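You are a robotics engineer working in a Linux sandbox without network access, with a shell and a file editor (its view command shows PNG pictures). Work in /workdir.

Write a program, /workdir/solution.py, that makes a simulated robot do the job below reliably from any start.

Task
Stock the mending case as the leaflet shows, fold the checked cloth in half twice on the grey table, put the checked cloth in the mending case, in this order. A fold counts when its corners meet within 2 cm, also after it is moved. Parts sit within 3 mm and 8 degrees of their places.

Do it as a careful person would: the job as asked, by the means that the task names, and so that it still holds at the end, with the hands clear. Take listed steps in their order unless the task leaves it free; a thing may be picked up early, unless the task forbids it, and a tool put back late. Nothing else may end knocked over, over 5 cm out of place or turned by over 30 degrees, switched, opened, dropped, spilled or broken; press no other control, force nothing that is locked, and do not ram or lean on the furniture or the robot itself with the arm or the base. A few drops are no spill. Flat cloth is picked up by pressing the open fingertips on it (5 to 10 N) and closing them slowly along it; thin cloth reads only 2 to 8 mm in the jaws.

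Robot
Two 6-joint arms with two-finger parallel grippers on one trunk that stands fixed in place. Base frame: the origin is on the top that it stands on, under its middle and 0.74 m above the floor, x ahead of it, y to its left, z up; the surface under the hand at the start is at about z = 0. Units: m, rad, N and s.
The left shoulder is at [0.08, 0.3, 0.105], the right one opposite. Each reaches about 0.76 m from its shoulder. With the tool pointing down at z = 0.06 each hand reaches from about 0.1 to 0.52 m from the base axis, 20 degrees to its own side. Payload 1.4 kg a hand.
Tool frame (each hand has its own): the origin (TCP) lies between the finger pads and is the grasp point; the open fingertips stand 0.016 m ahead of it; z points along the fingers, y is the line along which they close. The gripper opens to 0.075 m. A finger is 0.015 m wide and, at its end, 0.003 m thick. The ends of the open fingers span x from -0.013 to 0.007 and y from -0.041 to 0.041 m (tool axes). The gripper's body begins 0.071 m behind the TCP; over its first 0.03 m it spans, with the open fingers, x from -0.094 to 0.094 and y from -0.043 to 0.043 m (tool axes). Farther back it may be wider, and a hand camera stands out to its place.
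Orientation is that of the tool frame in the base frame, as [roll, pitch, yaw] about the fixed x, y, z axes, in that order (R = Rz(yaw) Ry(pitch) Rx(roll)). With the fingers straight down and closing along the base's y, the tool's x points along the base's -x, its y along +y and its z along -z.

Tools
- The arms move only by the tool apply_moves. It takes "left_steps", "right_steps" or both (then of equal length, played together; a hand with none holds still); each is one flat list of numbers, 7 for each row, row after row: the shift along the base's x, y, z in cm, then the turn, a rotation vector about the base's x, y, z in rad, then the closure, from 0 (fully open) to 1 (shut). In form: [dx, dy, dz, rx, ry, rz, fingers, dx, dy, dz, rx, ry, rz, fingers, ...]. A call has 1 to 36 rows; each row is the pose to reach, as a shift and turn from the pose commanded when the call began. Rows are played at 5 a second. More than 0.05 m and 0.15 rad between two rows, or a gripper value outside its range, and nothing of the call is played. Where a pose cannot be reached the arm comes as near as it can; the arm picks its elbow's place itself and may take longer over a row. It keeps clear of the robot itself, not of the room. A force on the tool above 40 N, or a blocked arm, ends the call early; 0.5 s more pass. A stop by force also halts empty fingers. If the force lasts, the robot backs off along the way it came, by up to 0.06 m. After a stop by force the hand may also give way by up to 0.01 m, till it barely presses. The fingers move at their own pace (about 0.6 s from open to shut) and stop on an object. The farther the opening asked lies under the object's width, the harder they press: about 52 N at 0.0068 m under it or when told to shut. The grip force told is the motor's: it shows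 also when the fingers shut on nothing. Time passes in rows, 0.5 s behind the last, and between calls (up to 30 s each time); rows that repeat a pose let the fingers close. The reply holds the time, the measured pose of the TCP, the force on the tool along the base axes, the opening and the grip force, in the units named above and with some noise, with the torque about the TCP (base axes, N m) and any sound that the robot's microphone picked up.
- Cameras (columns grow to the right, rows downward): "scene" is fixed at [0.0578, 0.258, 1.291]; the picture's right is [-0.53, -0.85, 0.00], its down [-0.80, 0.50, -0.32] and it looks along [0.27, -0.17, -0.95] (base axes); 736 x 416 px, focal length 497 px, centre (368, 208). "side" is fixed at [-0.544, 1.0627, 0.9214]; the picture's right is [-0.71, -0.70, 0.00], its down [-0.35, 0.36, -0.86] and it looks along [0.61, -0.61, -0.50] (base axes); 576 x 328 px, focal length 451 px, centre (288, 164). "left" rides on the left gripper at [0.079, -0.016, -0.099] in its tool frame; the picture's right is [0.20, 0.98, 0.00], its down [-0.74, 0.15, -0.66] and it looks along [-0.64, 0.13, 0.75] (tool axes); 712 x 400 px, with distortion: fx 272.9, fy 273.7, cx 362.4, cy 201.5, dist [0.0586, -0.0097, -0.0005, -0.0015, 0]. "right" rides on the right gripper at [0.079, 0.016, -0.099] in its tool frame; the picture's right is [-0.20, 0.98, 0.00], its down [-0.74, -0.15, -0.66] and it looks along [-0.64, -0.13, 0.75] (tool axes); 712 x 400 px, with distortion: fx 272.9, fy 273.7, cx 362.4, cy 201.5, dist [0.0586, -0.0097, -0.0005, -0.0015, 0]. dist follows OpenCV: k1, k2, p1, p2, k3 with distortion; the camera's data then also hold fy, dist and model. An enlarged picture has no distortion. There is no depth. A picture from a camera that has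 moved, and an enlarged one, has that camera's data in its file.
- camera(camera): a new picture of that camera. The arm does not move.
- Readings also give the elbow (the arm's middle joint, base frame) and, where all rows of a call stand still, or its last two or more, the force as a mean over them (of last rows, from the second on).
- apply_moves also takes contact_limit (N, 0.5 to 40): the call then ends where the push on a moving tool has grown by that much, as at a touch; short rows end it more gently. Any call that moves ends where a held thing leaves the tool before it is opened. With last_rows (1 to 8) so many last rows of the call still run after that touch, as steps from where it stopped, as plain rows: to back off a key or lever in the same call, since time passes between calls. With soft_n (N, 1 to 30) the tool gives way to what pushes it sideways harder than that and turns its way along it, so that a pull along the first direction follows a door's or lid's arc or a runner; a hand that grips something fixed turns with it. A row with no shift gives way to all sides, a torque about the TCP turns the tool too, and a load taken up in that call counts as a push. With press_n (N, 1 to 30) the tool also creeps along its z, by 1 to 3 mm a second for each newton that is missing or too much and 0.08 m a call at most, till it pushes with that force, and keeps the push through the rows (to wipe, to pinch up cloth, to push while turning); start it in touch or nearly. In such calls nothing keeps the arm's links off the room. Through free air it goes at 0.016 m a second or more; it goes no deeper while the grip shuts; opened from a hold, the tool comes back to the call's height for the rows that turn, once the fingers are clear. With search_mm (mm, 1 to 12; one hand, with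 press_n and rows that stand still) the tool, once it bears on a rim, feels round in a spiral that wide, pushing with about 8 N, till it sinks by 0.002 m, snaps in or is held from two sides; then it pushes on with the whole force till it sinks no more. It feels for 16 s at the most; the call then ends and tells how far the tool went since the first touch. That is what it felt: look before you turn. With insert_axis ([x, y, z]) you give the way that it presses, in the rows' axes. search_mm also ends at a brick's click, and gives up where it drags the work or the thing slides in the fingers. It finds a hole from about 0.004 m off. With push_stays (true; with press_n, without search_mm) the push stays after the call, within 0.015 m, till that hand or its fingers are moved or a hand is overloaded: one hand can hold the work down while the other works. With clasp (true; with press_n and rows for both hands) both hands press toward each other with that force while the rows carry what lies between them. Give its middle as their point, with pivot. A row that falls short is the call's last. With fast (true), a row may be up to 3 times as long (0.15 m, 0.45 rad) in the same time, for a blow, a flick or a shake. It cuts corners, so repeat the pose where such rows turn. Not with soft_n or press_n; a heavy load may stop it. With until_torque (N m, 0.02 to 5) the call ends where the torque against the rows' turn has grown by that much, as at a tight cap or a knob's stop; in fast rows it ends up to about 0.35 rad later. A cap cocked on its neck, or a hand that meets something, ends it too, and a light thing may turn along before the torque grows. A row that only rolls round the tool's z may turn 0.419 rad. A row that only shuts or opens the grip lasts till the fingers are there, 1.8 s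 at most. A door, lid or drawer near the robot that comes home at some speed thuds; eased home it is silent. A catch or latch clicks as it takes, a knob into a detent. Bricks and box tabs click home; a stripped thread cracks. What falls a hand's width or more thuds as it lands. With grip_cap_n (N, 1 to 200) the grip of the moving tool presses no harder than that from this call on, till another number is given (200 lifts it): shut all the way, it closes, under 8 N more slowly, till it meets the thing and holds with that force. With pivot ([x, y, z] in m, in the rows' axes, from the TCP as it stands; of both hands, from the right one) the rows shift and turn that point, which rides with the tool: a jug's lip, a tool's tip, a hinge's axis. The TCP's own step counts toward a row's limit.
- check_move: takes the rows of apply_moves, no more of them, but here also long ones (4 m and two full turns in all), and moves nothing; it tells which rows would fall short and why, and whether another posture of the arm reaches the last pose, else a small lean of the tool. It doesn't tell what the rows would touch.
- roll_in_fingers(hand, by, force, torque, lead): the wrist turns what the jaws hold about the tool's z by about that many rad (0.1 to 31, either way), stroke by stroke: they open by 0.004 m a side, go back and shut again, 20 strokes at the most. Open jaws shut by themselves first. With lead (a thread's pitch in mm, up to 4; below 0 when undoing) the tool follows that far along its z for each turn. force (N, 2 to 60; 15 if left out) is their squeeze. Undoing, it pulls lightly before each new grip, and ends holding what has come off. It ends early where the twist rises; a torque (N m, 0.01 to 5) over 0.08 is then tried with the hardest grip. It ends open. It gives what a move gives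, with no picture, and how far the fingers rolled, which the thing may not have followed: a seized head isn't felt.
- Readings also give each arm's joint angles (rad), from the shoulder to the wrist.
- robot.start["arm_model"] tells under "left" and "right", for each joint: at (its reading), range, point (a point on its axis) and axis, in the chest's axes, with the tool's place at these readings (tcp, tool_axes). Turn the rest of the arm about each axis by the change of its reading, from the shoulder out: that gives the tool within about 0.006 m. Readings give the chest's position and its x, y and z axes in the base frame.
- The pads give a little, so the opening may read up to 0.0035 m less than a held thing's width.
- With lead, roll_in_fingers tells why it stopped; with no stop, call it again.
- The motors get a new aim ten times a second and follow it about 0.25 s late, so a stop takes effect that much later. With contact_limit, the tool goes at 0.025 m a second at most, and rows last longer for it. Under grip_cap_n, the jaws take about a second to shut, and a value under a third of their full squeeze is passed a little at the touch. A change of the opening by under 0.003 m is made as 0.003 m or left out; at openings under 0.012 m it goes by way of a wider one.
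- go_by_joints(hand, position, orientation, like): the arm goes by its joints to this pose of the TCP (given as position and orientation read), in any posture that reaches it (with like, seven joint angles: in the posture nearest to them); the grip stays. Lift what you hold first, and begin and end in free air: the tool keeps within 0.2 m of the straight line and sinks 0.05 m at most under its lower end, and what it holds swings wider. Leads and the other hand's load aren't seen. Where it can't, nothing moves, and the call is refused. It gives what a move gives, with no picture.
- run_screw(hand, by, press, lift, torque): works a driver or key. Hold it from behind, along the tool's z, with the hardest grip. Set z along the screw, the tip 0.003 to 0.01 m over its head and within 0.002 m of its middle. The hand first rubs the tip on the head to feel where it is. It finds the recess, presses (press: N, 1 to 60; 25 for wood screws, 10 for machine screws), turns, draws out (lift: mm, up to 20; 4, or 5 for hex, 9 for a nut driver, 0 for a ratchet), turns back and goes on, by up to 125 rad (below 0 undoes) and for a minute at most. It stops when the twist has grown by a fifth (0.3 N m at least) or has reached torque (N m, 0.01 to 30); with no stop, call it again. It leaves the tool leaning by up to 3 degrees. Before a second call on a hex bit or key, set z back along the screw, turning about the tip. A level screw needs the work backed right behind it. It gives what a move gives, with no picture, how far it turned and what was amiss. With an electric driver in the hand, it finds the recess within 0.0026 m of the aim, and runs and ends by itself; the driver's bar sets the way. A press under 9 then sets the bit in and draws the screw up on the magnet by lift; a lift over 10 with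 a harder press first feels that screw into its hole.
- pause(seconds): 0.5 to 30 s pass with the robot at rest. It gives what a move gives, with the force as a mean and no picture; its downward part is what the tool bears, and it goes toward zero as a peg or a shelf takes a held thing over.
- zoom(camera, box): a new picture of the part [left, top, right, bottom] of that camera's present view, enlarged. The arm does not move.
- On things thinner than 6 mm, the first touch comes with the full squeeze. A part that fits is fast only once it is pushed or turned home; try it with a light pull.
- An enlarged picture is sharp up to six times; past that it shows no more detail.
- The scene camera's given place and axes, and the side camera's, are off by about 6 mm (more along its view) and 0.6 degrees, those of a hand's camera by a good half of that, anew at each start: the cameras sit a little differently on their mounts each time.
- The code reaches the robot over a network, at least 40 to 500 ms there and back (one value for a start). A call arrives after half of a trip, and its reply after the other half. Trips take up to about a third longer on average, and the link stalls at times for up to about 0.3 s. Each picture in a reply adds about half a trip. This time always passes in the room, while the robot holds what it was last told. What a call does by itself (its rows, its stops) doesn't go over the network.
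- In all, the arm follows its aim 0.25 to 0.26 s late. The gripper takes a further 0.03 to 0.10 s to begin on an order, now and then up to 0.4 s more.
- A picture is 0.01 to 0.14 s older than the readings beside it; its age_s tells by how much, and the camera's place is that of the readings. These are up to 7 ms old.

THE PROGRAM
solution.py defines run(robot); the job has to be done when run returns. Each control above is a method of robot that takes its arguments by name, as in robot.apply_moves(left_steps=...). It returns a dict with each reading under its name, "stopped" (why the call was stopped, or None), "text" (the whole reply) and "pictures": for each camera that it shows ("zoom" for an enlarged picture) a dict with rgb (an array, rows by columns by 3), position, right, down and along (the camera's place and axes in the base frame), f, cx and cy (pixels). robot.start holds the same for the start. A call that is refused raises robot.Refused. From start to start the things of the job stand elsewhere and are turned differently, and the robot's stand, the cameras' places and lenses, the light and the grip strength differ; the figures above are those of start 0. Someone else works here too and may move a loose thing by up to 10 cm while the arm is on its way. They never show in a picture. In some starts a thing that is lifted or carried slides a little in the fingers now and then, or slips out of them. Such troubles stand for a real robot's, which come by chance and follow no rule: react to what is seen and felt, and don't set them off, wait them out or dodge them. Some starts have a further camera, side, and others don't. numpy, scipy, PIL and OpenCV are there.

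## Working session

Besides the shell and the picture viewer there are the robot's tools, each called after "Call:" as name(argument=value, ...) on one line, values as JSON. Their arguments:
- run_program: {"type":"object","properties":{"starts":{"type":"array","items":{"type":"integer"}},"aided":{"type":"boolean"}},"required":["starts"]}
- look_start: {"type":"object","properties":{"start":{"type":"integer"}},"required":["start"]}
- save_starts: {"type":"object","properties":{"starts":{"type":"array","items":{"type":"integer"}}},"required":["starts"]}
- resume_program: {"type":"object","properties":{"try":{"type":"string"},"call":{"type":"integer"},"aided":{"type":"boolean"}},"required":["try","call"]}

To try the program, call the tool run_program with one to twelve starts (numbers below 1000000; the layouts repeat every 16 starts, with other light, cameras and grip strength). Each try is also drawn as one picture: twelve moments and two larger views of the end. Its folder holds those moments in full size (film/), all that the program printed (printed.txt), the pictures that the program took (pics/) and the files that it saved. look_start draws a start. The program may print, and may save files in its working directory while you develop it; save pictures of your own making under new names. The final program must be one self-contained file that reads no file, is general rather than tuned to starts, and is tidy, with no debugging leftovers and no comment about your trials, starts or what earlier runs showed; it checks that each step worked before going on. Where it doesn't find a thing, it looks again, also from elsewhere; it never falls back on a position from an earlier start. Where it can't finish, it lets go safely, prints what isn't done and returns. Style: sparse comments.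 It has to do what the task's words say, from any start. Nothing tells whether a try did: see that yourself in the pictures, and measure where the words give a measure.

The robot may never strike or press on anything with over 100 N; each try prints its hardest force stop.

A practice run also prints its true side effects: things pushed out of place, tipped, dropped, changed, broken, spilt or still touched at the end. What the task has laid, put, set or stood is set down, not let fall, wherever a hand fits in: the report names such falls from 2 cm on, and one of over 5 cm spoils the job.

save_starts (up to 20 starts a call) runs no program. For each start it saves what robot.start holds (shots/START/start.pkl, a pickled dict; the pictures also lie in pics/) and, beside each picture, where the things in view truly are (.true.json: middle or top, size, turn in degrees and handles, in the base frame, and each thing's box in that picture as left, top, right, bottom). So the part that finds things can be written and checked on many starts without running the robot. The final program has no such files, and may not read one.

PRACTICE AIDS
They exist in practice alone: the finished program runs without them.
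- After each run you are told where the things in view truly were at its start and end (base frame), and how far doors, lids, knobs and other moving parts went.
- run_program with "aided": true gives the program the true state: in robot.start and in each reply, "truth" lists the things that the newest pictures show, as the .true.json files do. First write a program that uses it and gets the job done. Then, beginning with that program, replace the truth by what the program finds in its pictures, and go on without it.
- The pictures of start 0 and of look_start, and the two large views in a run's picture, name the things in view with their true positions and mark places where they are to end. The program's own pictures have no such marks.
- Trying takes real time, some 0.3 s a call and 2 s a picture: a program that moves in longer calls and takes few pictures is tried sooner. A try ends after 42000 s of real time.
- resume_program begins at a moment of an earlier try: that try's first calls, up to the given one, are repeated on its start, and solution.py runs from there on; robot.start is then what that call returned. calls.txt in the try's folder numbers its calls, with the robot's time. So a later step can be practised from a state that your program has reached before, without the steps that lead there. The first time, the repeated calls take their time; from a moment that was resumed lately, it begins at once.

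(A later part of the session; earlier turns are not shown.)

Call:
resume_program(try="081_start9", call=162, aided=true)

```text
start 9: the program ran to its end; ended at 316 s after 5 calls; force stops 0; side effects: none; picture: runs/086_start9/film.png
truly, at the start (base frame, m): cotton spool middle [0.367, -0.557, 0.017], turned -92.0 degrees; cotton spool middle [0.422, -0.606, 0.017], turned 103.0 degrees; cotton spool middle [0.454, -0.67, 0.017], turned 170.0 degrees; cotton spool middle [0.14, -0.508, 0.017], turned 2.0 degrees; cotton spool middle [0.188, -0.489, 0.017], turned 12.0 degrees; pin pot middle [0.661, -0.443, 0.013], turned 84.0 degrees; thimble middle [0.395, -0.515, 0.011], turned 91.0 degrees; needle tube middle [0.45, -0.559, 0.031], turned -173.0 degrees; tape measure middle [0.298, -0.525, 0.008], turned -175.0 degrees; checked cloth middle [0.336, 0.042, 0.001], its own corners [[0.105, 0.118, 0.002], [0.256, -0.179, 0.001], [0.555, -0.034, 0.001], [0.404, 0.264, 0.001]], 100% lying open; grey table top [0.348, -0.12, 0.0], turned -90.0 degrees; mending case top [0.441, -0.342, 0.005], turned -90.0 degrees; mending kit leaflet middle [0.66, 0.069, 0.143], turned -92.0 degrees; mending case middle [0.398, -0.342, 0.017], turned -90.0 degrees
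truly, at the end (base frame, m): cotton spool middle [0.367, -0.557, 0.017], turned -92.0 degrees; cotton spool middle [0.422, -0.606, 0.017], turned 103.0 degrees; cotton spool middle [0.454, -0.67, 0.017], turned 170.0 degrees; cotton spool middle [0.14, -0.508, 0.017], turned 2.0 degrees; cotton spool middle [0.188, -0.489, 0.017], turned 12.0 degrees; pin pot middle [0.661, -0.443, 0.013], turned 84.0 degrees; thimble middle [0.395, -0.515, 0.011], turned 91.0 degrees; needle tube middle [0.45, -0.559, 0.031], turned -173.0 degrees; tape measure middle [0.298, -0.525, 0.008], turned -175.0 degrees; checked cloth middle [0.445, -0.053, 0.005], its own corners [[0.36, 0.02, 0.014], [0.376, 0.019, 0.001], [0.361, 0.017, 0.001], [0.362, 0.026, 0.012]], 28% lying open; grey table top [0.348, -0.12, 0.0], turned -90.0 degrees; mending case top [0.441, -0.342, 0.005], turned -90.0 degrees; mending case middle [0.398, -0.342, 0.017], turned -90.0 degrees
```

Call:
resume_program(try="080_start45", call=181, aided=true)

```text
start 45: the program ran to its end; ended at 339 s after 20 calls; force stops 0; side effects: pressing cloth is still touched; picture: runs/087_start45/film.png
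truly, at the start (base frame, m): cotton spool middle [0.056, -0.473, 0.017], turned -27.0 degrees; cotton spool middle [0.288, -0.62, 0.017], turned 107.0 degrees; cotton spool middle [0.468, -0.498, 0.017], turned 150.0 degrees; cotton spool middle [0.14, -0.47, 0.017], turned 128.0 degrees; cotton spool middle [0.198, -0.545, 0.017], turned -156.0 degrees; pin pot middle [0.396, -0.567, 0.013], turned 113.0 degrees; thimble middle [0.585, -0.343, 0.011], turned 150.0 degrees; needle tube middle [0.487, -0.581, 0.031], turned -117.0 degrees; tape measure middle [0.256, -0.475, 0.008], turned 70.0 degrees; checked cloth middle [0.334, 0.066, 0.001], its own corners [[0.168, 0.244, 0.002], [0.159, -0.089, 0.001], [0.491, -0.105, 0.001], [0.5, 0.229, 0.001]], 100% lying open; grey table top [0.298, -0.07, 0.0], turned -90.0 degrees; mending case top [0.391, -0.292, 0.005], turned -90.0 degrees; mending kit leaflet middle [0.613, 0.055, 0.143], turned -87.0 degrees
truly, at the end (base frame, m): cotton spool middle [0.056, -0.473, 0.017], turned -27.0 degrees; cotton spool middle [0.288, -0.62, 0.017], turned 107.0 degrees; cotton spool middle [0.468, -0.498, 0.017], turned 150.0 degrees; cotton spool middle [0.14, -0.47, 0.017], turned 128.0 degrees; cotton spool middle [0.198, -0.545, 0.017], turned -156.0 degrees; pin pot middle [0.396, -0.567, 0.013], turned 113.0 degrees; thimble middle [0.585, -0.343, 0.011], turned 150.0 degrees; needle tube middle [0.487, -0.581, 0.031], turned -117.0 degrees; tape measure middle [0.256, -0.475, 0.008], turned 70.0 degrees; checked cloth middle [0.404, -0.034, 0.04], its own corners [[0.363, -0.007, 0.088], [0.335, 0.033, 0.001], [0.324, 0.036, 0.001], [0.43, -0.004, 0.055]], 22% lying open; grey table top [0.298, -0.07, 0.0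], turned -90.0 degrees; mending case top [0.391, -0.292, 0.005], turned -90.0 degrees; mending kit leaflet middle [0.613, 0.055, 0.143], turned -87.0 degrees; mending case middle [0.348, -0.292, 0.017], turned -90.0 degrees
```

```bash
cd /workdir && ./ln 3; python3 wv.py "08[567]*" 4 400 "who=='run'" 1
```

```text
== 085_start2
first | @316,-32 3:0,6,-2 2:1,-4,-12 1:16,-4,-12 | max 21 0.022 0.28
VAR 0 (0.022, -0.048) 0.05 10
pressed | @317,-32 3:0,6,-1 2:0,-4,-12 1:15,-4,-12 | max 21 0.022 0.27
shut | @317,-42 3:5,20,0 2:2,14,-12 1:17,16,-12 | max 26 0.025 0.25
GAP 6.7
low | @310,-48 3:-1,17,-4 2:12,33,-10 1:27,34,-10 | max 44 0.045 0.26
mid | @326,-68 3:1,0,-26 2:-14,67,-85 1:0,67,-85 | max 109 0.125 0.24
GAP 2.8
== 086_start9
first | @365,20 3:2,6,-2 2:1,-3,-13 1:16,-1,-13 | max 20 0.022 0.28
VAR -1.5708 (0.045, -0.025) 0.05 10
CRASH Trouble('the right arm has no free way') [('run', 2137), ('travel', 1005)]
== 087_start45
first | @322,39 3:10,13,-1 2:-1,-3,-10 1:13,-3,-10 | max 21 0.028 0.27
VAR 0.7854 (0.042, -0.042) 0.05 10
pressed | @323,39 3:9,12,1 2:-2,-4,-9 1:12,-4,-9 | max 21 0.028 0.27
shut | @338,29 3:-1,15,-5 2:-9,5,-16 1:3,1,-16 | max 19 0.028 0.25
GAP 3.0
low | @339,34 3:28,29,-14 2:-8,17,-18 1:3,14,-18 | max 42 0.05 0.25
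mid | 363,-8,88 335,33,1 324,36,1 430,-4,55 | max 115 0.13 0.22
GAP 2.9
pictures 5 views 4Traceback (most recent call last):
  File "/workdir/wv.py", line 6, in <module>
    for m in runviews(d.split('/')[-1]):
             ~~~~~~~~^^^^^^^^^^^^^^^^^^
  File "/workdir/devlib.py", line 41, in runviews
    with open(d+'/views.pkl','rb') as f:
         ~~~~^^^^^^^^^^^^^^^^^^^^^
FileNotFoundError: [Errno 2] No such file or directory: '/workdir/runs/086_start9/views.pkl'
```

View /workdir/v/a.png

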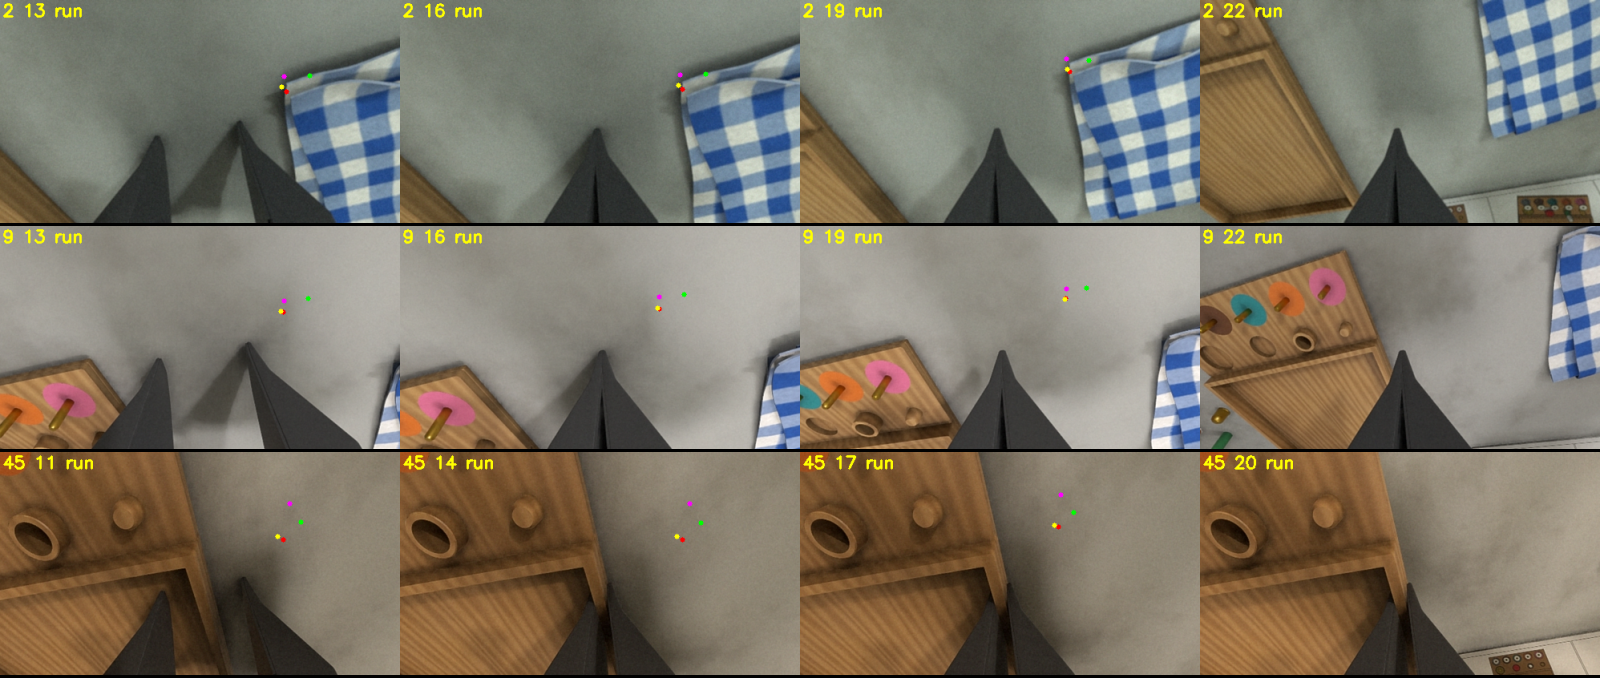

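```bash
cd /workdir && cat > x/c17.py <<'EOF'

def run(robot):
  try:
    f,rig=resume(robot); k=int(round((f.tray[1,3]+.392)/.05)); T.update(VAR[k%len(VAR)]); dev('VAR',VAR[k%len(VAR)]); f.stow(); f.survey()
  except Exception as e: dev('CRASH',repr(e),[(x.name,x.lineno) for x in traceback.extract_tb(e.__traceback__)])
EOF
echo "VAR=[dict(step=.001,force=7,lead=.003),dict(step=.001,force=7,lead=.003,depth=.02),dict(step=.004,force=9,lead=.016)]" > x/var.py; python3 rb.py "079*,08[01]*" slid x/var.py x/c17.py
```

```text
079_start2:slid:164 080_start45:slid:181 081_start9:slid:162 2132 lines
```

Call:
resume_program(try="079_start2", call=164, aided=true)

```text
start 2: the program ran to its end; ended at 305 s after 31 calls; force stops 0; side effects: none; picture: runs/088_start2/film.png
truly, at the start (base frame, m): cotton spool middle [0.306, -0.59, 0.017], turned 42.0 degrees; cotton spool middle [0.118, -0.582, 0.017], turned -128.0 degrees; cotton spool middle [0.396, -0.587, 0.017], turned -150.0 degrees; cotton spool middle [-0.015, -0.398, 0.017], turned 23.0 degrees; cotton spool middle [0.114, -0.524, 0.017], turned 66.0 degrees; pin pot middle [0.403, -0.642, 0.013], turned 72.0 degrees; thimble middle [0.24, -0.616, 0.011], turned 137.0 degrees; needle tube middle [0.537, -0.478, 0.031], turned -17.0 degrees; tape measure middle [0.127, -0.659, 0.008], turned 171.0 degrees; checked cloth middle [0.277, -0.04, 0.001], its own corners [[0.059, 0.07, 0.002], [0.166, -0.246, 0.001], [0.483, -0.146, 0.001], [0.377, 0.17, 0.001]], 100% lying open; grey table top [0.298, -0.17, 0.0], turned -90.0 degrees; mending case top [0.391, -0.392, 0.005], turned -90.0 degrees; mending case middle [0.348, -0.392, 0.017], turned -90.0 degrees; mending kit leaflet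 middle [0.613, -0.023, 0.143], turned -88.0 degrees
truly, at the end (base frame, m): cotton spool middle [0.306, -0.59, 0.017], turned 42.0 degrees; cotton spool middle [0.118, -0.582, 0.017], turned -128.0 degrees; cotton spool middle [0.396, -0.587, 0.017], turned -150.0 degrees; cotton spool middle [-0.015, -0.398, 0.017], turned 23.0 degrees; cotton spool middle [0.114, -0.524, 0.017], turned 66.0 degrees; pin pot middle [0.403, -0.642, 0.013], turned 72.0 degrees; thimble middle [0.24, -0.616, 0.011], turned 137.0 degrees; needle tube middle [0.537, -0.478, 0.031], turned -17.0 degrees; tape measure middle [0.127, -0.659, 0.008], turned 171.0 degrees; checked cloth middle [0.386, -0.359, 0.01], its own corners [[0.291, -0.295, 0.016], [0.322, -0.282, 0.006], [0.307, -0.282, 0.006], [0.303, -0.282, 0.023]], 27% lying open; grey table top [0.298, -0.17, 0.0], turned -90.0 degrees; mending case top [0.391, -0.392, 0.005], turned -90.0 degrees; mending case middle [0.348, -0.392, 0.017], turned -90.0 degrees
```

Call:
resume_program(try="081_start9", call=162, aided=true)

```text
start 9: the program ran to its end; ended at 356 s after 31 calls; force stops 0; side effects: none; picture: runs/089_start9/film.png
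truly, at the start (base frame, m): cotton spool middle [0.367, -0.557, 0.017], turned -92.0 degrees; cotton spool middle [0.422, -0.606, 0.017], turned 103.0 degrees; cotton spool middle [0.454, -0.67, 0.017], turned 170.0 degrees; cotton spool middle [0.14, -0.508, 0.017], turned 2.0 degrees; cotton spool middle [0.188, -0.489, 0.017], turned 12.0 degrees; pin pot middle [0.661, -0.443, 0.013], turned 84.0 degrees; thimble middle [0.395, -0.515, 0.011], turned 91.0 degrees; needle tube middle [0.45, -0.559, 0.031], turned -173.0 degrees; tape measure middle [0.298, -0.525, 0.008], turned -175.0 degrees; checked cloth middle [0.336, 0.042, 0.001], its own corners [[0.105, 0.118, 0.002], [0.256, -0.179, 0.001], [0.555, -0.034, 0.001], [0.404, 0.264, 0.001]], 100% lying open; grey table top [0.348, -0.12, 0.0], turned -90.0 degrees; mending case top [0.441, -0.342, 0.005], turned -90.0 degrees; mending kit leaflet middle [0.66, 0.069, 0.143], turned -92.0 degrees; mending case middle [0.398, -0.342, 0.017], turned -90.0 degrees
truly, at the end (base frame, m): cotton spool middle [0.367, -0.557, 0.017], turned -92.0 degrees; cotton spool middle [0.422, -0.606, 0.017], turned 103.0 degrees; cotton spool middle [0.454, -0.67, 0.017], turned 170.0 degrees; cotton spool middle [0.14, -0.508, 0.017], turned 2.0 degrees; cotton spool middle [0.188, -0.489, 0.017], turned 12.0 degrees; pin pot middle [0.661, -0.443, 0.013], turned 84.0 degrees; thimble middle [0.395, -0.515, 0.011], turned 91.0 degrees; needle tube middle [0.45, -0.559, 0.031], turned -173.0 degrees; tape measure middle [0.298, -0.525, 0.008], turned -175.0 degrees; checked cloth middle [0.444, -0.31, 0.01], its own corners [[0.359, -0.235, 0.021], [0.379, -0.235, 0.006], [0.365, -0.236, 0.006], [0.363, -0.232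, 0.019]], 26% lying open; grey table top [0.348, -0.12, 0.0], turned -90.0 degrees; mending case top [0.441, -0.342, 0.005], turned -90.0 degrees; mending kit leaflet middle [0.66, 0.069, 0.143], turned -92.0 degrees; mending case middle [0.398, -0.342, 0.017], turned -90.0 degrees
```

Call:
resume_program(try="080_start45", call=181, aided=true)

```text
start 45: the program ran to its end; ended at 348 s after 31 calls; force stops 0; side effects: none; picture: runs/090_start45/film.png
truly, at the start (base frame, m): cotton spool middle [0.056, -0.473, 0.017], turned -27.0 degrees; cotton spool middle [0.288, -0.62, 0.017], turned 107.0 degrees; cotton spool middle [0.468, -0.498, 0.017], turned 150.0 degrees; cotton spool middle [0.14, -0.47, 0.017], turned 128.0 degrees; cotton spool middle [0.198, -0.545, 0.017], turned -156.0 degrees; pin pot middle [0.396, -0.567, 0.013], turned 113.0 degrees; thimble middle [0.585, -0.343, 0.011], turned 150.0 degrees; needle tube middle [0.487, -0.581, 0.031], turned -117.0 degrees; tape measure middle [0.256, -0.475, 0.008], turned 70.0 degrees; checked cloth middle [0.334, 0.066, 0.001], its own corners [[0.168, 0.244, 0.002], [0.159, -0.089, 0.001], [0.491, -0.105, 0.001], [0.5, 0.229, 0.001]], 100% lying open; grey table top [0.298, -0.07, 0.0], turned -90.0 degrees; mending case top [0.391, -0.292, 0.005], turned -90.0 degrees; mending kit leaflet middle [0.613, 0.055, 0.143], turned -87.0 degrees
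truly, at the end (base frame, m): cotton spool middle [0.056, -0.473, 0.017], turned -27.0 degrees; cotton spool middle [0.288, -0.62, 0.017], turned 107.0 degrees; cotton spool middle [0.468, -0.498, 0.017], turned 150.0 degrees; cotton spool middle [0.14, -0.47, 0.017], turned 128.0 degrees; cotton spool middle [0.198, -0.545, 0.017], turned -156.0 degrees; pin pot middle [0.396, -0.567, 0.013], turned 113.0 degrees; thimble middle [0.585, -0.343, 0.011], turned 150.0 degrees; needle tube middle [0.487, -0.581, 0.031], turned -117.0 degrees; tape measure middle [0.256, -0.475, 0.008], turned 70.0 degrees; checked cloth middle [0.398, -0.263, 0.01], its own corners [[0.305, -0.199, 0.015], [0.341, -0.182, 0.006], [0.328, -0.182, 0.006], [0.334, -0.182, 0.023]], 28% lying open; grey table top [0.298, -0.07, 0.0], turned -90.0 degrees; mending case top [0.391, -0.292, 0.005], turned -90.0 degrees
```

```bash
cd /workdir && ./ln 3 | sed 's/ 0\.0[0-9]* 0\.[0-9]*$//'; python3 wv.py "0[89][890]*" 3 520 "who=='stow' and int(d[14:17])>=88"
```

```text
== 088_start2
VAR {'step': 0.001, 'force': 7, 'lead': 0.003}
beside | @316,-32 3:0,7,-2 2:1,-4,-12 1:16,-3,-12 | max 21
tip [5.3 -1.9 2.9]
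shut | @315,-38 3:4,12,-2 2:5,1,-12 1:20,1,-12 | max 23
GAP 8.7 [17.1 -0.8 3.7]
way | @314,-41 3:7,16,-1 2:7,5,-12 1:22,6,-12 | max 25
way | @308,-136 3:5,15,-1 2:7,5,-12 1:21,6,-12 | max 24
way | @308,-198 3:11,19,2 2:12,9,-9 1:27,10,-9 | max 30
way | @308,-290 3:12,22,2 2:16,16,-10 1:31,18,-10 | max 37
way | @308,-306 3:13,22,1 2:17,16,-10 1:32,17,-10 | max 37
way | @306,-285 3:13,13,6 2:17,13,-11 1:32,13,-11 | max 36
way | @306,-285 3:12,13,6 2:16,13,-11 1:31,13,-11 | max 35
laid | @306,-285 3:12,13,6 2:16,13,-11 1:31,13,-11 | max 35
GAP 6.7
sheet [393. -340.] 0.02 [185. 162.] 0.92 | @306,-285 3:12,13,7 2:16,13,-10 1:31,13,-10 | max 35
== 089_start9
VAR {'step': 0.001, 'force': 7, 'lead': 0.003, 'depth': 0.02}
beside | @364,20 3:3,6,-2 2:2,-3,-13 1:17,-1,-13 | max 21
tip [0.3531 -1.483 1.3006]
shut | @365,17 3:3,5,-2 2:3,-4,-13 1:18,-1,-13 | max 22
GAP 4.4 [10.3 -0.2 1.7]
way | @366,15 3:3,6,-2 2:2,-3,-13 1:17,0,-13 | max 21
way | @370,-80 3:3,6,-2 2:2,-3,-13 1:17,-1,-13 | max 21
way | @370,-145 3:3,5,-3 2:2,-4,-13 1:17,-2,-13 | max 21
way | @370,-235 3:5,3,-1 2:6,-1,-15 1:20,-1,-15 | max 25
way | @371,-256 3:5,5,-2 2:6,-2,-14 1:20,-2,-14 | max 24
way | @368,-237 3:5,4,-3 2:5,-3,-14 1:20,-2,-14 | max 24
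way | @366,-234 3:4,3,-2 2:6,-1,-15 1:20,0,-15 | max 25
laid | @366,-234 3:4,3,-2 2:6,-1,-15 1:20,0,-15 | max 25
GAP 4.1
sheet [435. -306.] 0.00 [180. 161.] 0.92 | @366,-234 3:4,3,-2 2:6,-1,-15 1:20,0,-15 | max 25
== 090_start45
VAR {'step': 0.004, 'force': 9, 'lead': 0.016}
beside | @323,39 3:9,13,-1 2:-2,-3,-10 1:12,-3,-10 | max 21
tip [5.7 -0.6 0.4]
shut | @323,36 3:12,14,-2 2:1,-2,-11 1:15,-2,-11 | max 21
GAP 6.2 [24.2 1.9 0.7]
way | @320,26 3:24,30,-2 2:14,13,-11 1:27,14,-11 | max 38
way | @328,-33 3:25,29,-3 2:14,13,-11 1:28,13,-11 | max 38
way | @327,-96 3:30,31,2 2:18,16,-7 1:32,15,-7 | max 43
way | @323,-189 3:28,24,10 2:21,22,-9 1:35,21,-9 | max 41
way | @324,-208 3:30,33,3 2:22,22,-9 1:35,21,-9 | max 44
way | @327,-189 3:29,22,9 2:22,19,-8 1:36,18,-8 | max 41
way | @327,-186 3:29,16,9 2:23,16,-8 1:36,16,-8 | max 40
laid | @327,-186 3:29,16,9 2:23,16,-8 1:36,16,-8 | max 40
GAP 2.9
sheet [393. -278.] 1.55 [164. 189.] 0.90 | @327,-186 3:29,17,8 2:23,17,-9 1:36,17,-9 | max 40
pictures 5 views 4
pictures 5 views 4
pictures 0 views 32
pictures 5 views 4
9
```

```bash
cd /workdir && echo "VAR=[dict(step=.001,force=7,lead=.003,depth=.019),dict(step=.001,force=7,lead=.003,depth=.015),dict(step=.001,force=7,lead=.003,depth=.017)]" > x/var.py; python3 rb.py "079*,08[01]*" slid x/var.py x/c17.py
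```

```text
079_start2:slid:164 080_start45:slid:181 081_start9:slid:162 2132 lines
```

Call:
resume_program(try="079_start2", call=164, aided=true)

```text
start 2: the program ran to its end; ended at 305 s after 31 calls; force stops 0; side effects: none; picture: runs/091_start2/film.png
truly, at the start (base frame, m): cotton spool middle [0.306, -0.59, 0.017], turned 42.0 degrees; cotton spool middle [0.118, -0.582, 0.017], turned -128.0 degrees; cotton spool middle [0.396, -0.587, 0.017], turned -150.0 degrees; cotton spool middle [-0.015, -0.398, 0.017], turned 23.0 degrees; cotton spool middle [0.114, -0.524, 0.017], turned 66.0 degrees; pin pot middle [0.403, -0.642, 0.013], turned 72.0 degrees; thimble middle [0.24, -0.616, 0.011], turned 137.0 degrees; needle tube middle [0.537, -0.478, 0.031], turned -17.0 degrees; tape measure middle [0.127, -0.659, 0.008], turned 171.0 degrees; checked cloth middle [0.277, -0.04, 0.001], its own corners [[0.059, 0.07, 0.002], [0.166, -0.246, 0.001], [0.483, -0.146, 0.001], [0.377, 0.17, 0.001]], 100% lying open; grey table top [0.298, -0.17, 0.0], turned -90.0 degrees; mending case top [0.391, -0.392, 0.005], turned -90.0 degrees; mending case middle [0.348, -0.392, 0.017], turned -90.0 degrees; mending kit leaflet middle [0.613, -0.023, 0.143], turned -88.0 degrees
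truly, at the end (base frame, m): cotton spool middle [0.306, -0.59, 0.017], turned 42.0 degrees; cotton spool middle [0.118, -0.582, 0.017], turned -128.0 degrees; cotton spool middle [0.396, -0.587, 0.017], turned -150.0 degrees; cotton spool middle [-0.015, -0.398, 0.017], turned 23.0 degrees; cotton spool middle [0.114, -0.524, 0.017], turned 66.0 degrees; pin pot middle [0.403, -0.642, 0.013], turned 72.0 degrees; thimble middle [0.24, -0.616, 0.011], turned 137.0 degrees; needle tube middle [0.537, -0.478, 0.031], turned -17.0 degrees; tape measure middle [0.127, -0.659, 0.008], turned 171.0 degrees; checked cloth middle [0.393, -0.359, 0.01], its own corners [[0.309, -0.284, 0.021], [0.328, -0.282, 0.006], [0.314, -0.282, 0.006], [0.312, -0.282, 0.023]], 26% lying open; grey table top [0.298, -0.17, 0.0], turned -90.0 degrees; mending case top [0.391, -0.392, 0.005], turned -90.0 degrees; mending case middle [0.348, -0.392, 0.017], turned -90.0 degrees
```

Call:
resume_program(try="081_start9", call=162, aided=true)

```text
start 9: the program ran to its end; ended at 356 s after 31 calls; force stops 0; side effects: none; picture: runs/092_start9/film.png
truly, at the start (base frame, m): cotton spool middle [0.367, -0.557, 0.017], turned -92.0 degrees; cotton spool middle [0.422, -0.606, 0.017], turned 103.0 degrees; cotton spool middle [0.454, -0.67, 0.017], turned 170.0 degrees; cotton spool middle [0.14, -0.508, 0.017], turned 2.0 degrees; cotton spool middle [0.188, -0.489, 0.017], turned 12.0 degrees; pin pot middle [0.661, -0.443, 0.013], turned 84.0 degrees; thimble middle [0.395, -0.515, 0.011], turned 91.0 degrees; needle tube middle [0.45, -0.559, 0.031], turned -173.0 degrees; tape measure middle [0.298, -0.525, 0.008], turned -175.0 degrees;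 checked cloth middle [0.336, 0.042, 0.001], its own corners [[0.105, 0.118, 0.002], [0.256, -0.179, 0.001], [0.555, -0.034, 0.001], [0.404, 0.264, 0.001]], 100% lying open; grey table top [0.348, -0.12, 0.0], turned -90.0 degrees; mending case top [0.441, -0.342, 0.005], turned -90.0 degrees; mending kit leaflet middle [0.66, 0.069, 0.143], turned -92.0 degrees; mending case middle [0.398, -0.342, 0.017], turned -90.0 degrees
truly, at the end (base frame, m): cotton spool middle [0.367, -0.557, 0.017], turned -92.0 degrees; cotton spool middle [0.422, -0.606, 0.017], turned 103.0 degrees; cotton spool middle [0.454, -0.67, 0.017], turned 170.0 degrees; cotton spool middle [0.14, -0.508, 0.017], turned 2.0 degrees; cotton spool middle [0.188, -0.489, 0.017], turned 12.0 degrees; pin pot middle [0.661, -0.443, 0.013], turned 84.0 degrees; thimble middle [0.395, -0.515, 0.011], turned 91.0 degrees; needle tube middle [0.45, -0.559, 0.031], turned -173.0 degrees; tape measure middle [0.298, -0.525, 0.008], turned -175.0 degrees; checked cloth middle [0.443, -0.309, 0.01], its own corners [[0.36, -0.233, 0.025], [0.379, -0.232, 0.006], [0.365, -0.232, 0.006], [0.364, -0.232, 0.022]], 26% lying open; grey table top [0.348, -0.12, 0.0], turned -90.0 degrees; mending case top [0.441, -0.342, 0.005], turned -90.0 degrees; mending kit leaflet middle [0.66, 0.069, 0.143], turned -92.0 degrees; mending case middle [0.398, -0.342, 0.017], turned -90.0 degrees
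```

Call:
resume_program(try="080_start45", call=181, aided=true)

```text
start 45: the program ran to its end; ended at 347 s after 31 calls; force stops 0; side effects: none; picture: runs/093_start45/film.png
truly, at the start (base frame, m): cotton spool middle [0.056, -0.473, 0.017], turned -27.0 degrees; cotton spool middle [0.288, -0.62, 0.017], turned 107.0 degrees; cotton spool middle [0.468, -0.498, 0.017], turned 150.0 degrees; cotton spool middle [0.14, -0.47, 0.017], turned 128.0 degrees; cotton spool middle [0.198, -0.545, 0.017], turned -156.0 degrees; pin pot middle [0.396, -0.567, 0.013], turned 113.0 degrees; thimble middle [0.585, -0.343, 0.011], turned 150.0 degrees; needle tube middle [0.487, -0.581, 0.031], turned -117.0 degrees; tape measure middle [0.256, -0.475, 0.008], turned 70.0 degrees; checked cloth middle [0.334, 0.066, 0.001], its own corners [[0.168, 0.244, 0.002], [0.159, -0.089, 0.001], [0.491, -0.105, 0.001], [0.5, 0.229, 0.001]], 100% lying open; grey table top [0.298, -0.07, 0.0], turned -90.0 degrees; mending case top [0.391, -0.292, 0.005], turned -90.0 degrees; mending kit leaflet middle [0.613, 0.055, 0.143], turned -87.0 degrees
truly, at the end (base frame, m): cotton spool middle [0.056, -0.473, 0.017], turned -27.0 degrees; cotton spool middle [0.288, -0.62, 0.017], turned 107.0 degrees; cotton spool middle [0.468, -0.498, 0.017], turned 150.0 degrees; cotton spool middle [0.14, -0.47, 0.017], turned 128.0 degrees; cotton spool middle [0.198, -0.545, 0.017], turned -156.0 degrees; pin pot middle [0.396, -0.567, 0.013], turned 113.0 degrees; thimble middle [0.585, -0.343, 0.011], turned 150.0 degrees; needle tube middle [0.487, -0.581, 0.031], turned -117.0 degrees; tape measure middle [0.256, -0.475, 0.008], turned 70.0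 degrees; checked cloth middle [0.397, -0.262, 0.01], its own corners [[0.312, -0.189, 0.017], [0.328, -0.189, 0.006], [0.314, -0.19, 0.006], [0.321, -0.182, 0.021]], 26% lying open; grey table top [0.298, -0.07, 0.0], turned -90.0 degrees; mending case top [0.391, -0.292, 0.005], turned -90.0 degrees
```

```bash
cd /workdir && ./ln 3 | sed 's/ 0\.0[0-9]* 0\.[0-9]*$//' | grep -v laid; python3 wv.py "09[123]*" 3 520 "who=='stow'"
```

```text
== 091_start2
VAR {'step': 0.001, 'force': 7, 'lead': 0.003, 'depth': 0.019}
beside | @316,-32 3:1,8,-2 2:1,-3,-12 1:16,-3,-12 | max 21
tip [0.5 -0.9 3.3]
shut | @316,-34 3:2,9,-2 2:3,-2,-12 1:17,-1,-12 | max 20
GAP 4.2 [11.2 3.3 6.7]
way | @316,-39 3:2,9,-2 2:2,-1,-12 1:17,-1,-12 | max 20
way | @321,-130 3:2,9,-2 2:2,-2,-12 1:17,-1,-12 | max 20
way | @316,-196 3:2,9,-1 2:3,-2,-11 1:17,-1,-11 | max 20
way | @317,-287 3:2,6,0 2:4,-1,-13 1:19,0,-13 | max 23
way | @316,-305 3:2,7,-2 2:4,-1,-13 1:18,-1,-13 | max 22
way | @316,-282 3:3,2,2 2:5,2,-15 1:19,2,-15 | max 24
way | @316,-282 3:3,1,1 2:5,1,-16 1:19,1,-16 | max 24
GAP 3.4
sheet [401. -338.] 1.57 [160. 179.] 0.94 | @316,-282 3:3,2,2 2:5,2,-15 1:19,2,-15 | max 24
== 092_start9
VAR {'step': 0.001, 'force': 7, 'lead': 0.003, 'depth': 0.015}
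beside | @364,20 3:3,6,-2 2:2,-3,-13 1:17,-1,-13 | max 21
tip [-2.4965 -0.3873 1.4369]
shut | @365,18 3:3,6,-2 2:3,-2,-13 1:17,1,-13 | max 21
GAP 4.1 [6.4 3.1 6.2]
way | @365,14 3:2,5,-2 2:2,-3,-13 1:17,0,-13 | max 21
way | @367,-79 3:2,6,-2 2:2,-2,-13 1:17,0,-13 | max 21
way | @369,-147 3:3,5,-3 2:2,-4,-13 1:18,-1,-13 | max 22
way | @366,-234 3:3,4,-2 2:4,1,-16 1:19,2,-16 | max 24
way | @366,-257 3:4,6,-2 2:5,0,-14 1:19,1,-14 | max 23
way | @367,-232 3:4,1,-2 2:5,1,-18 1:19,1,-18 | max 26
way | @367,-232 3:4,1,-2 2:5,1,-18 1:19,1,-18 | max 26
GAP 3.2
sheet [433. -304.] 1.53 [164. 177.] 0.93 | @367,-232 3:4,1,-3 2:5,1,-19 1:19,1,-19 | max 26
== 093_start45
VAR {'step': 0.001, 'force': 7, 'lead': 0.003, 'depth': 0.017}
beside | @322,38 3:10,15,-2 2:0,-2,-11 1:14,-1,-11 | max 21
tip [0.605 -0.1267 1.7989]
shut | @322,35 3:11,15,-2 2:1,-1,-11 1:14,-1,-11 | max 20
GAP 3.0 [7.5 3.8 4.7]
way | @324,27 3:11,15,-2 2:1,-1,-11 1:15,-1,-11 | max 20
way | @328,-29 3:11,13,-1 2:1,-2,-11 1:14,-2,-11 | max 20
way | @318,-106 3:12,13,3 2:2,-3,-7 1:16,-3,-7 | max 21
way | @322,-188 3:10,7,4 2:2,-1,-11 1:16,-1,-11 | max 19
way | @323,-211 3:11,10,0 2:2,-1,-11 1:16,-2,-11 | max 19
way | @319,-193 3:10,11,0 2:2,-1,-11 1:16,-1,-11 | max 19
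way | @318,-188 3:10,7,4 2:3,-2,-11 1:17,-1,-11 | max 20
GAP 1.8
sheet [389. -279.] 0.00 [174. 165.] 0.94 | @319,-188 3:9,7,4 2:2,-1,-11 1:16,0,-11 | max 19
pictures 5 views 4
pictures 5 views 4
pictures 5 views 4
9
```

```bash
cd /workdir && cat > e.py <<'EOF'
from ed import *
between('7_cloth.py','T = dict(','\n','T = dict(hang=.34, short=.019, skew=.018, along=-.001, land=(-.014, -.014), side=.004, depth=.018, stretch=.004, step=.001, lateral=0., force=7, lead=.003, path=((.19, .045), (.12, .045), (.03, .032), (-.008, .016), (.006, .012), (.006, .012)))  #D')
EOF
python3 e.py; python3 bx.py x/c10.py
```

```text
2143 lines
```

Call:
run_program(starts=[0,2,9,29,45], aided=true)

```text
start 0: the program ran to its end; ended at 441 s after 215 calls; force stops 0; side effects: none; picture: runs/094_start0/film.png
truly, at the start (base frame, m): cotton spool middle [0.608, -0.289, 0.017], turned -85.0 degrees; cotton spool middle [0.57, -0.341, 0.017], turned -99.0 degrees; cotton spool middle [0.171, -0.197, 0.017], turned 55.0 degrees; cotton spool middle [0.337, -0.315, 0.017], turned 88.0 degrees; cotton spool middle [0.617, -0.213, 0.017], turned -111.0 degrees; pin pot middle [0.293, -0.381, 0.013], turned 149.0 degrees; thimble middle [0.333, -0.47, 0.011], turned -112.0 degrees; needle tube middle [0.398, -0.299, 0.031], turned 33.0 degrees; tape measure middle [0.475, -0.467, 0.008], turned -158.0 degrees; checked cloth middle [0.386, 0.232, 0.001], its own corners [[0.227, 0.417, 0.002], [0.205, 0.084, 0.001], [0.536, 0.055, 0.001], [0.559, 0.388, 0.001]], 100% lying open; grey table top [0.348, 0.08, 0.0], turned -90.0 degrees; mending case top [0.441, -0.142, 0.005], turned -90.0 degrees; mending case middle [0.398, -0.142, 0.017], turned -90.0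 degrees; mending kit leaflet middle [0.647, 0.203, 0.143], turned -90.0 degrees
truly, at the end (base frame, m): cotton spool middle [0.608, -0.289, 0.017], turned -85.0 degrees; cotton spool middle [0.57, -0.341, 0.017], turned -99.0 degrees; cotton spool middle [0.171, -0.197, 0.017], turned 55.0 degrees; cotton spool middle [0.337, -0.315, 0.017], turned 88.0 degrees; cotton spool middle [0.617, -0.213, 0.017], turned -111.0 degrees; pin pot middle [0.293, -0.381, 0.013], turned 149.0 degrees; thimble middle [0.333, -0.47, 0.011], turned -112.0 degrees; needle tube middle [0.398, -0.299, 0.031], turned 33.0 degrees; tape measure middle [0.475, -0.467, 0.008], turned -158.0 degrees; checked cloth middle [0.431, -0.149, 0.01], its own corners [[0.339, -0.085, 0.016], [0.339, -0.096, 0.006], [0.333, -0.114, 0.006], [0.349, -0.069, 0.01]], 27% lying open; grey table top [0.348, 0.08, 0.0], turned -90.0 degrees; mending case top [0.441, -0.142, 0.005], turned -90.0 degrees; mending kit leaflet middle [0.647, 0.203, 0.143], turned -90.0 degrees

start 2: the program ran to its end; ended at 301 s after 190 calls; force stops 0; side effects: none; picture: runs/094_start2/film.png
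truly, at the start (base frame, m): cotton spool middle [0.306, -0.59, 0.017], turned 42.0 degrees; cotton spool middle [0.118, -0.582, 0.017], turned -128.0 degrees; cotton spool middle [0.396, -0.587, 0.017], turned -150.0 degrees; cotton spool middle [-0.015, -0.398, 0.017], turned 23.0 degrees; cotton spool middle [0.114, -0.524, 0.017], turned 66.0 degrees; pin pot middle [0.403, -0.642, 0.013], turned 72.0 degrees; thimble middle [0.24, -0.616, 0.011], turned 137.0 degrees; needle tube middle [0.537, -0.478, 0.031], turned -17.0 degrees; tape measure middle [0.127, -0.659, 0.008], turned 171.0 degrees; checked cloth middle [0.277, -0.04, 0.001], its own corners [[0.059, 0.07, 0.002], [0.166, -0.246, 0.001], [0.483, -0.146, 0.001], [0.377, 0.17, 0.001]], 100% lying open; grey table top [0.298, -0.17, 0.0], turned -90.0 degrees; mending case top [0.391, -0.392, 0.005], turned -90.0 degrees; mending case middle [0.348, -0.392, 0.017], turned -90.0 degrees; mending kit leaflet middle [0.613, -0.023, 0.143], turned -88.0 degrees
truly, at the end (base frame, m): cotton spool middle [0.306, -0.59, 0.017], turned 42.0 degrees; cotton spool middle [0.118, -0.582, 0.017], turned -128.0 degrees; cotton spool middle [0.396, -0.587, 0.017], turned -150.0 degrees; cotton spool middle [-0.015, -0.398, 0.017], turned 23.0 degrees; cotton spool middle [0.114, -0.524, 0.017], turned 66.0 degrees; pin pot middle [0.403, -0.642, 0.013], turned 72.0 degrees; thimble middle [0.24, -0.616, 0.011], turned 137.0 degrees; needle tube middle [0.537, -0.478, 0.031], turned -17.0 degrees; tape measure middle [0.127, -0.659, 0.008], turned 171.0 degrees; checked cloth middle [0.387, -0.386, 0.01], its own corners [[0.297, -0.317, 0.021], [0.307, -0.326, 0.006], [0.292, -0.331, 0.006], [0.303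, -0.303, 0.017]], 27% lying open; grey table top [0.298, -0.17, 0.0], turned -90.0 degrees; mending case top [0.391, -0.392, 0.005], turned -90.0 degrees; mending case middle [0.348, -0.392, 0.017], turned -90.0 degrees; mending kit leaflet middle [0.613, -0.023, 0.143], turned -88.0 degrees

start 9: the program ran to its end; ended at 359 s after 195 calls; force stops 0; side effects: none; picture: runs/094_start9/film.png
truly, at the start (base frame, m): cotton spool middle [0.367, -0.557, 0.017], turned -92.0 degrees; cotton spool middle [0.422, -0.606, 0.017], turned 103.0 degrees; cotton spool middle [0.454, -0.67, 0.017], turned 170.0 degrees; cotton spool middle [0.14, -0.508, 0.017], turned 2.0 degrees; cotton spool middle [0.188, -0.489, 0.017], turned 12.0 degrees; pin pot middle [0.661, -0.443, 0.013], turned 84.0 degrees; thimble middle [0.395, -0.515, 0.011], turned 91.0 degrees; needle tube middle [0.45, -0.559, 0.031], turned -173.0 degrees; tape measure middle [0.298, -0.525, 0.008], turned -175.0 degrees; checked cloth middle [0.336, 0.042, 0.001], its own corners [[0.105, 0.118, 0.002], [0.256, -0.179, 0.001], [0.555, -0.034, 0.001], [0.404, 0.264, 0.001]], 100% lying open; grey table top [0.348, -0.12, 0.0], turned -90.0 degrees; mending case top [0.441, -0.342, 0.005], turned -90.0 degrees; mending kit leaflet middle [0.66, 0.069, 0.143], turned -92.0 degrees; mending case middle [0.398, -0.342, 0.017], turned -90.0 degrees
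truly, at the end (base frame, m): cotton spool middle [0.367, -0.557, 0.017], turned -92.0 degrees; cotton spool middle [0.422, -0.606, 0.017], turned 103.0 degrees; cotton spool middle [0.454, -0.67, 0.017], turned 170.0 degrees; cotton spool middle [0.14, -0.508, 0.017], turned 2.0 degrees; cotton spool middle [0.188, -0.489, 0.017], turned 12.0 degrees; pin pot middle [0.661, -0.443, 0.013], turned 84.0 degrees; thimble middle [0.395, -0.515, 0.011], turned 91.0 degrees; needle tube middle [0.45, -0.559, 0.031], turned -173.0 degrees; tape measure middle [0.298, -0.525, 0.008], turned -175.0 degrees; checked cloth middle [0.434, -0.052, 0.004], its own corners [[0.34, 0.012, 0.012], [0.369, 0.02, 0.001], [0.34, 0.003, 0.001], [0.347, 0.035, 0.01]], 30% lying open; grey table top [0.348, -0.12, 0.0], turned -90.0 degrees; mending case top [0.441, -0.342, 0.005], turned -90.0 degrees; mending case middle [0.398, -0.342, 0.017], turned -90.0 degrees; mending kit leaflet middle [0.66, 0.069, 0.143], turned -92.0 degrees

start 29: the program ran to its end; ended at 319 s after 193 calls; force stops 0; side effects: none; picture: runs/094_start29/film.png
truly, at the start (base frame, m): cotton spool middle [0.056, -0.473, 0.017], turned -27.0 degrees; cotton spool middle [0.288, -0.62, 0.017], turned 107.0 degrees; cotton spool middle [0.468, -0.498, 0.017], turned 150.0 degrees; cotton spool middle [0.14, -0.47, 0.017], turned 128.0 degrees; cotton spool middle [0.198, -0.545, 0.017], turned -156.0 degrees; pin pot middle [0.396, -0.567, 0.013], turned 113.0 degrees; thimble middle [0.585, -0.343, 0.011], turned 150.0 degrees; needle tube middle [0.487, -0.581, 0.031], turned -117.0 degrees; tape measure middle [0.256, -0.475, 0.008], turned 70.0 degrees; checked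 cloth middle [0.334, 0.066, 0.001], its own corners [[0.168, 0.244, 0.002], [0.159, -0.089, 0.001], [0.491, -0.105, 0.001], [0.5, 0.229, 0.001]], 100% lying open; grey table top [0.298, -0.07, 0.0], turned -90.0 degrees; mending case top [0.391, -0.292, 0.005], turned -90.0 degrees; mending kit leaflet middle [0.613, 0.055, 0.143], turned -87.0 degrees
truly, at the end (base frame, m): cotton spool middle [0.056, -0.473, 0.017], turned -27.0 degrees; cotton spool middle [0.288, -0.62, 0.017], turned 107.0 degrees; cotton spool middle [0.468, -0.498, 0.017], turned 150.0 degrees; cotton spool middle [0.14, -0.47, 0.017], turned 128.0 degrees; cotton spool middle [0.198, -0.545, 0.017], turned -156.0 degrees; pin pot middle [0.396, -0.567, 0.013], turned 113.0 degrees; thimble middle [0.585, -0.343, 0.011], turned 150.0 degrees; needle tube middle [0.487, -0.581, 0.031], turned -117.0 degrees; tape measure middle [0.256, -0.475, 0.008], turned 70.0 degrees; checked cloth middle [0.383, -0.298, 0.01], its own corners [[0.293, -0.239, 0.027], [0.315, -0.234, 0.006], [0.292, -0.244, 0.006], [0.3, -0.219, 0.015]], 27% lying open; grey table top [0.298, -0.07, 0.0], turned -90.0 degrees; mending case top [0.391, -0.292, 0.005], turned -90.0 degrees

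start 45: the program ran to its end; ended at 321 s after 197 calls; force stops 0; side effects: none; picture: runs/094_start45/film.png
truly, at the start (base frame, m): cotton spool middle [0.056, -0.473, 0.017], turned -27.0 degrees; cotton spool middle [0.288, -0.62, 0.017], turned 107.0 degrees; cotton spool middle [0.468, -0.498, 0.017], turned 150.0 degrees; cotton spool middle [0.14, -0.47, 0.017], turned 128.0 degrees; cotton spool middle [0.198, -0.545, 0.017], turned -156.0 degrees; pin pot middle [0.396, -0.567, 0.013], turned 113.0 degrees; thimble middle [0.585, -0.343, 0.011], turned 150.0 degrees; needle tube middle [0.487, -0.581, 0.031], turned -117.0 degrees; tape measure middle [0.256, -0.475, 0.008], turned 70.0 degrees; checked cloth middle [0.334, 0.066, 0.001], its own corners [[0.168, 0.244, 0.002], [0.159, -0.089, 0.001], [0.491, -0.105, 0.001], [0.5, 0.229, 0.001]], 100% lying open; grey table top [0.298, -0.07, 0.0], turned -90.0 degrees; mending case top [0.391, -0.292, 0.005], turned -90.0 degrees; mending kit leaflet middle [0.613, 0.055, 0.143], turned -87.0 degrees
truly, at the end (base frame, m): cotton spool middle [0.056, -0.473, 0.017], turned -27.0 degrees; cotton spool middle [0.288, -0.62, 0.017], turned 107.0 degrees; cotton spool middle [0.468, -0.498, 0.017], turned 150.0 degrees; cotton spool middle [0.14, -0.47, 0.017], turned 128.0 degrees; cotton spool middle [0.198, -0.545, 0.017], turned -156.0 degrees; pin pot middle [0.396, -0.567, 0.013], turned 113.0 degrees; thimble middle [0.585, -0.343, 0.011], turned 150.0 degrees; needle tube middle [0.487, -0.581, 0.031], turned -117.0 degrees; tape measure middle [0.256, -0.475, 0.008], turned 70.0 degrees; checked cloth middle [0.396, -0.306, 0.01], its own corners [[0.313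, -0.255, 0.029], [0.336, -0.228, 0.006], [0.313, -0.235, 0.006], [0.332, -0.209, 0.019]], 29% lying open; grey table top [0.298, -0.07, 0.0], turned -90.0 degrees; mending case top [0.391, -0.292, 0.005], turned -90.0 degrees
```

```bash
cd /workdir && ./lc 5 | grep -Ev "^way|^shut|now open|now shut|corner r pinch 2|max 0$"
```

```text
== 094_start0
sheet 0.92 227,417,2 205,84,1 536,55,1 559,388,1 | max 0 0.002 1.0
GAP 2.6 2.6
now down 448,371,1 426,38,1 400,41,10 417,368,11 | 418,355,8 400,56,9
now wide 448,371,1 427,38,1 416,41,6 430,366,6 | 436,355,9 416,56,14
now flat 448,371,1 429,40,1 425,48,3 432,366,3 | 426,355,3 409,54,7
sheet 0.92 03:-13,-6 z1,3 12:-6,6 z1,3 | max 14
corner r pinch 0:3,0,1 3:-4,12,3
GAP 3.4 2.9
corner r make 1:3,3,1 2:20,1,6
held r0:21,-2,8 r3:-1,-1,-9 gaps 3.4 2.9
now down 283,83,15 268,73,1 284,66,4 273,94,37 | 275,214,14 279,104,15
now wide 278,82,24 267,72,1 285,66,3 251,92,31 | 268,212,16 270,103,10
sheet 0.88 @270,75 3:-9,7,-3 2:37,-7,-7 1:19,-1,-7 | max 48
GAP 7.2 [8.3 3.5 3.1]
GAP 2.2
sheet 0.87 @340,-91 3:10,16,-6 2:-6,-29,-10 1:0,-11,-10 | max 47
== 094_start2
sheet 0.92 59,70,2 166,-246,1 483,-146,1 377,170,1 | max 0 0.002 1.0
GAP 2.2 2.5
now down 432,251,1 443,-82,1 411,-80,7 409,247,11 | 408,236,8 413,-63,9
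now wide 433,252,1 443,-82,2 442,-76,6 422,248,5 | 425,235,11 430,-62,12
now flat 432,252,1 443,-82,1 443,-76,5 426,249,3 | 416,236,2 421,-66,5
sheet 0.91 03:-6,-2 z1,3 12:0,6 z2,6 | max 7
corner r pinch 0:-3,-5,1 3:-6,-0,3
GAP 3.9 4.2
corner r make 1:-3,4,2 2:2,2,2
held r0:29,-1,10 r3:23,-7,6 gaps 3.6 4.2
now down 286,-52,10 265,-51,1 273,-66,1 290,-48,17 | 275,76,14 282,-23,15
now wide 274,-52,23 252,-49,1 259,-63,1 265,-51,29 | 263,74,11 274,-20,15
sheet 0.88 @228,-78 3:-3,-1,-3 2:30,-11,-9 1:20,2,-9 | max 35
GAP 1.1 [10.4 -0.2 2.9]
GAP 1.1
sheet 0.89 @300,-319 3:6,14,-4 2:-5,-14,-15 1:10,-9,-15 | max 32
== 094_start29
sheet 0.93 168,244,2 159,-89,1 491,-105,1 500,229,1 | max 0 0.002 1.0
GAP 2.7 2.7
now down 446,293,1 443,-40,1 410,-37,10 420,290,12 | 422,279,8 410,-20,11
now wide 446,293,1 443,-40,2 446,-34,4 435,289,5 | 439,277,11 427,-20,13
now flat 445,294,1 443,-40,1 448,-34,2 442,290,3 | 430,279,3 420,-23,6
sheet 0.92 03:-3,-3 z1,3 12:4,5 z2,3 | max 6
corner r pinch 0:2,-2,1 3:-2,1,3
GAP 3.4 3.9
corner r make 1:-1,16,2 2:11,1,1
held r0:24,-2,7 r3:19,-7,-1 gaps 3.4 3.6
now down 292,-1,16 269,3,1 283,-16,1 294,-0,26 | 287,120,18 289,24,17
now wide 275,-0,33 264,5,1 280,-16,1 262,7,40 | 274,119,13 277,24,11
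sheet 0.90 @261,-6 3:-5,1,-2 2:-42,-13,-13 1:-53,9,-12 | max 55
GAP 4.2 [10.8 -1.9 2.5]
GAP 3.9
sheet 0.88 @300,-234 3:7,20,-12 2:-1,-5,-21 1:22,5,-21 | max 30
== 094_start45
sheet 0.93 168,244,2 159,-89,1 491,-105,1 500,229,1 | max 0 0.002 1.0
GAP 2.7 2.7
now down 442,283,1 444,-50,2 410,-47,11 416,279,11 | 417,269,9 409,-32,11
now wide 442,283,1 444,-50,2 444,-44,6 431,279,4 | 434,268,11 425,-31,14
now flat 440,284,1 444,-50,1 447,-44,3 436,280,3 | 424,269,2 419,-35,3
sheet 0.91 03:-4,-4 z1,3 12:1,6 z2,5 | max 6
corner r pinch 0:2,-1,1 3:-1,3,3
GAP 3.4 5.0
corner r make 1:1,17,1 2:12,1,1
held r0:23,-6,12 r3:19,-7,9 gaps 3.4 4.6
now down 285,-15,12 254,-10,1 264,-32,1 285,-13,16 | 269,104,14 278,6,16
now wide 275,-21,32 245,-10,0 254,-32,1 264,-5,43 | 257,99,14 267,6,13
sheet 0.87 @228,4 3:-57,21,-6 2:-33,-3,-18 1:-37,21,-18 | max 61
GAP 1.9 [9. 1.2 1.7]
GAP 1.8
sheet 0.88 @324,-232 3:19,46,-10 2:0,20,-23 1:23,27,-23 | max 50
== 094_start9
sheet 0.92 105,118,2 256,-179,1 555,-34,1 404,264,1 | max 0 0.002 1.0
GAP 2.7 2.6
now down 441,263,1 441,-71,1 407,-68,10 417,260,12 | 415,249,9 409,-53,9
now wide 441,263,1 441,-71,2 441,-65,6 433,258,4 | 433,246,11 424,-52,12
now flat 440,263,1 441,-71,1 442,-65,4 439,259,3 | 423,248,2 417,-56,3
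sheet 0.92 03:-1,-4 z1,3 12:1,6 z2,5 | max 6
corner r pinch 0:1,-2,1 3:-3,-0,3
GAP 3.6 4.1
corner r make 1:-1,22,2 2:15,4,2
held r0:22,-1,6 r3:17,-8,-1 gaps 3.6 3.9
now down 280,-44,14 257,-29,2 274,-57,1 283,-42,24 | 268,82,12 278,-20,14
now wide 272,-49,20 252,-27,1 270,-58,1 255,-48,26 | 257,78,12 268,-20,10
sheet 0.89 @290,-55 3:-16,0,-2 2:16,-4,-11 1:-2,24,-11 | max 33
GAP 1.4 [9.6 0. 1.5]
GAP 0.0
sheet 0.90 @349,18 3:7,23,-2 2:0,-9,-11 1:29,8,-11 | max 33
```

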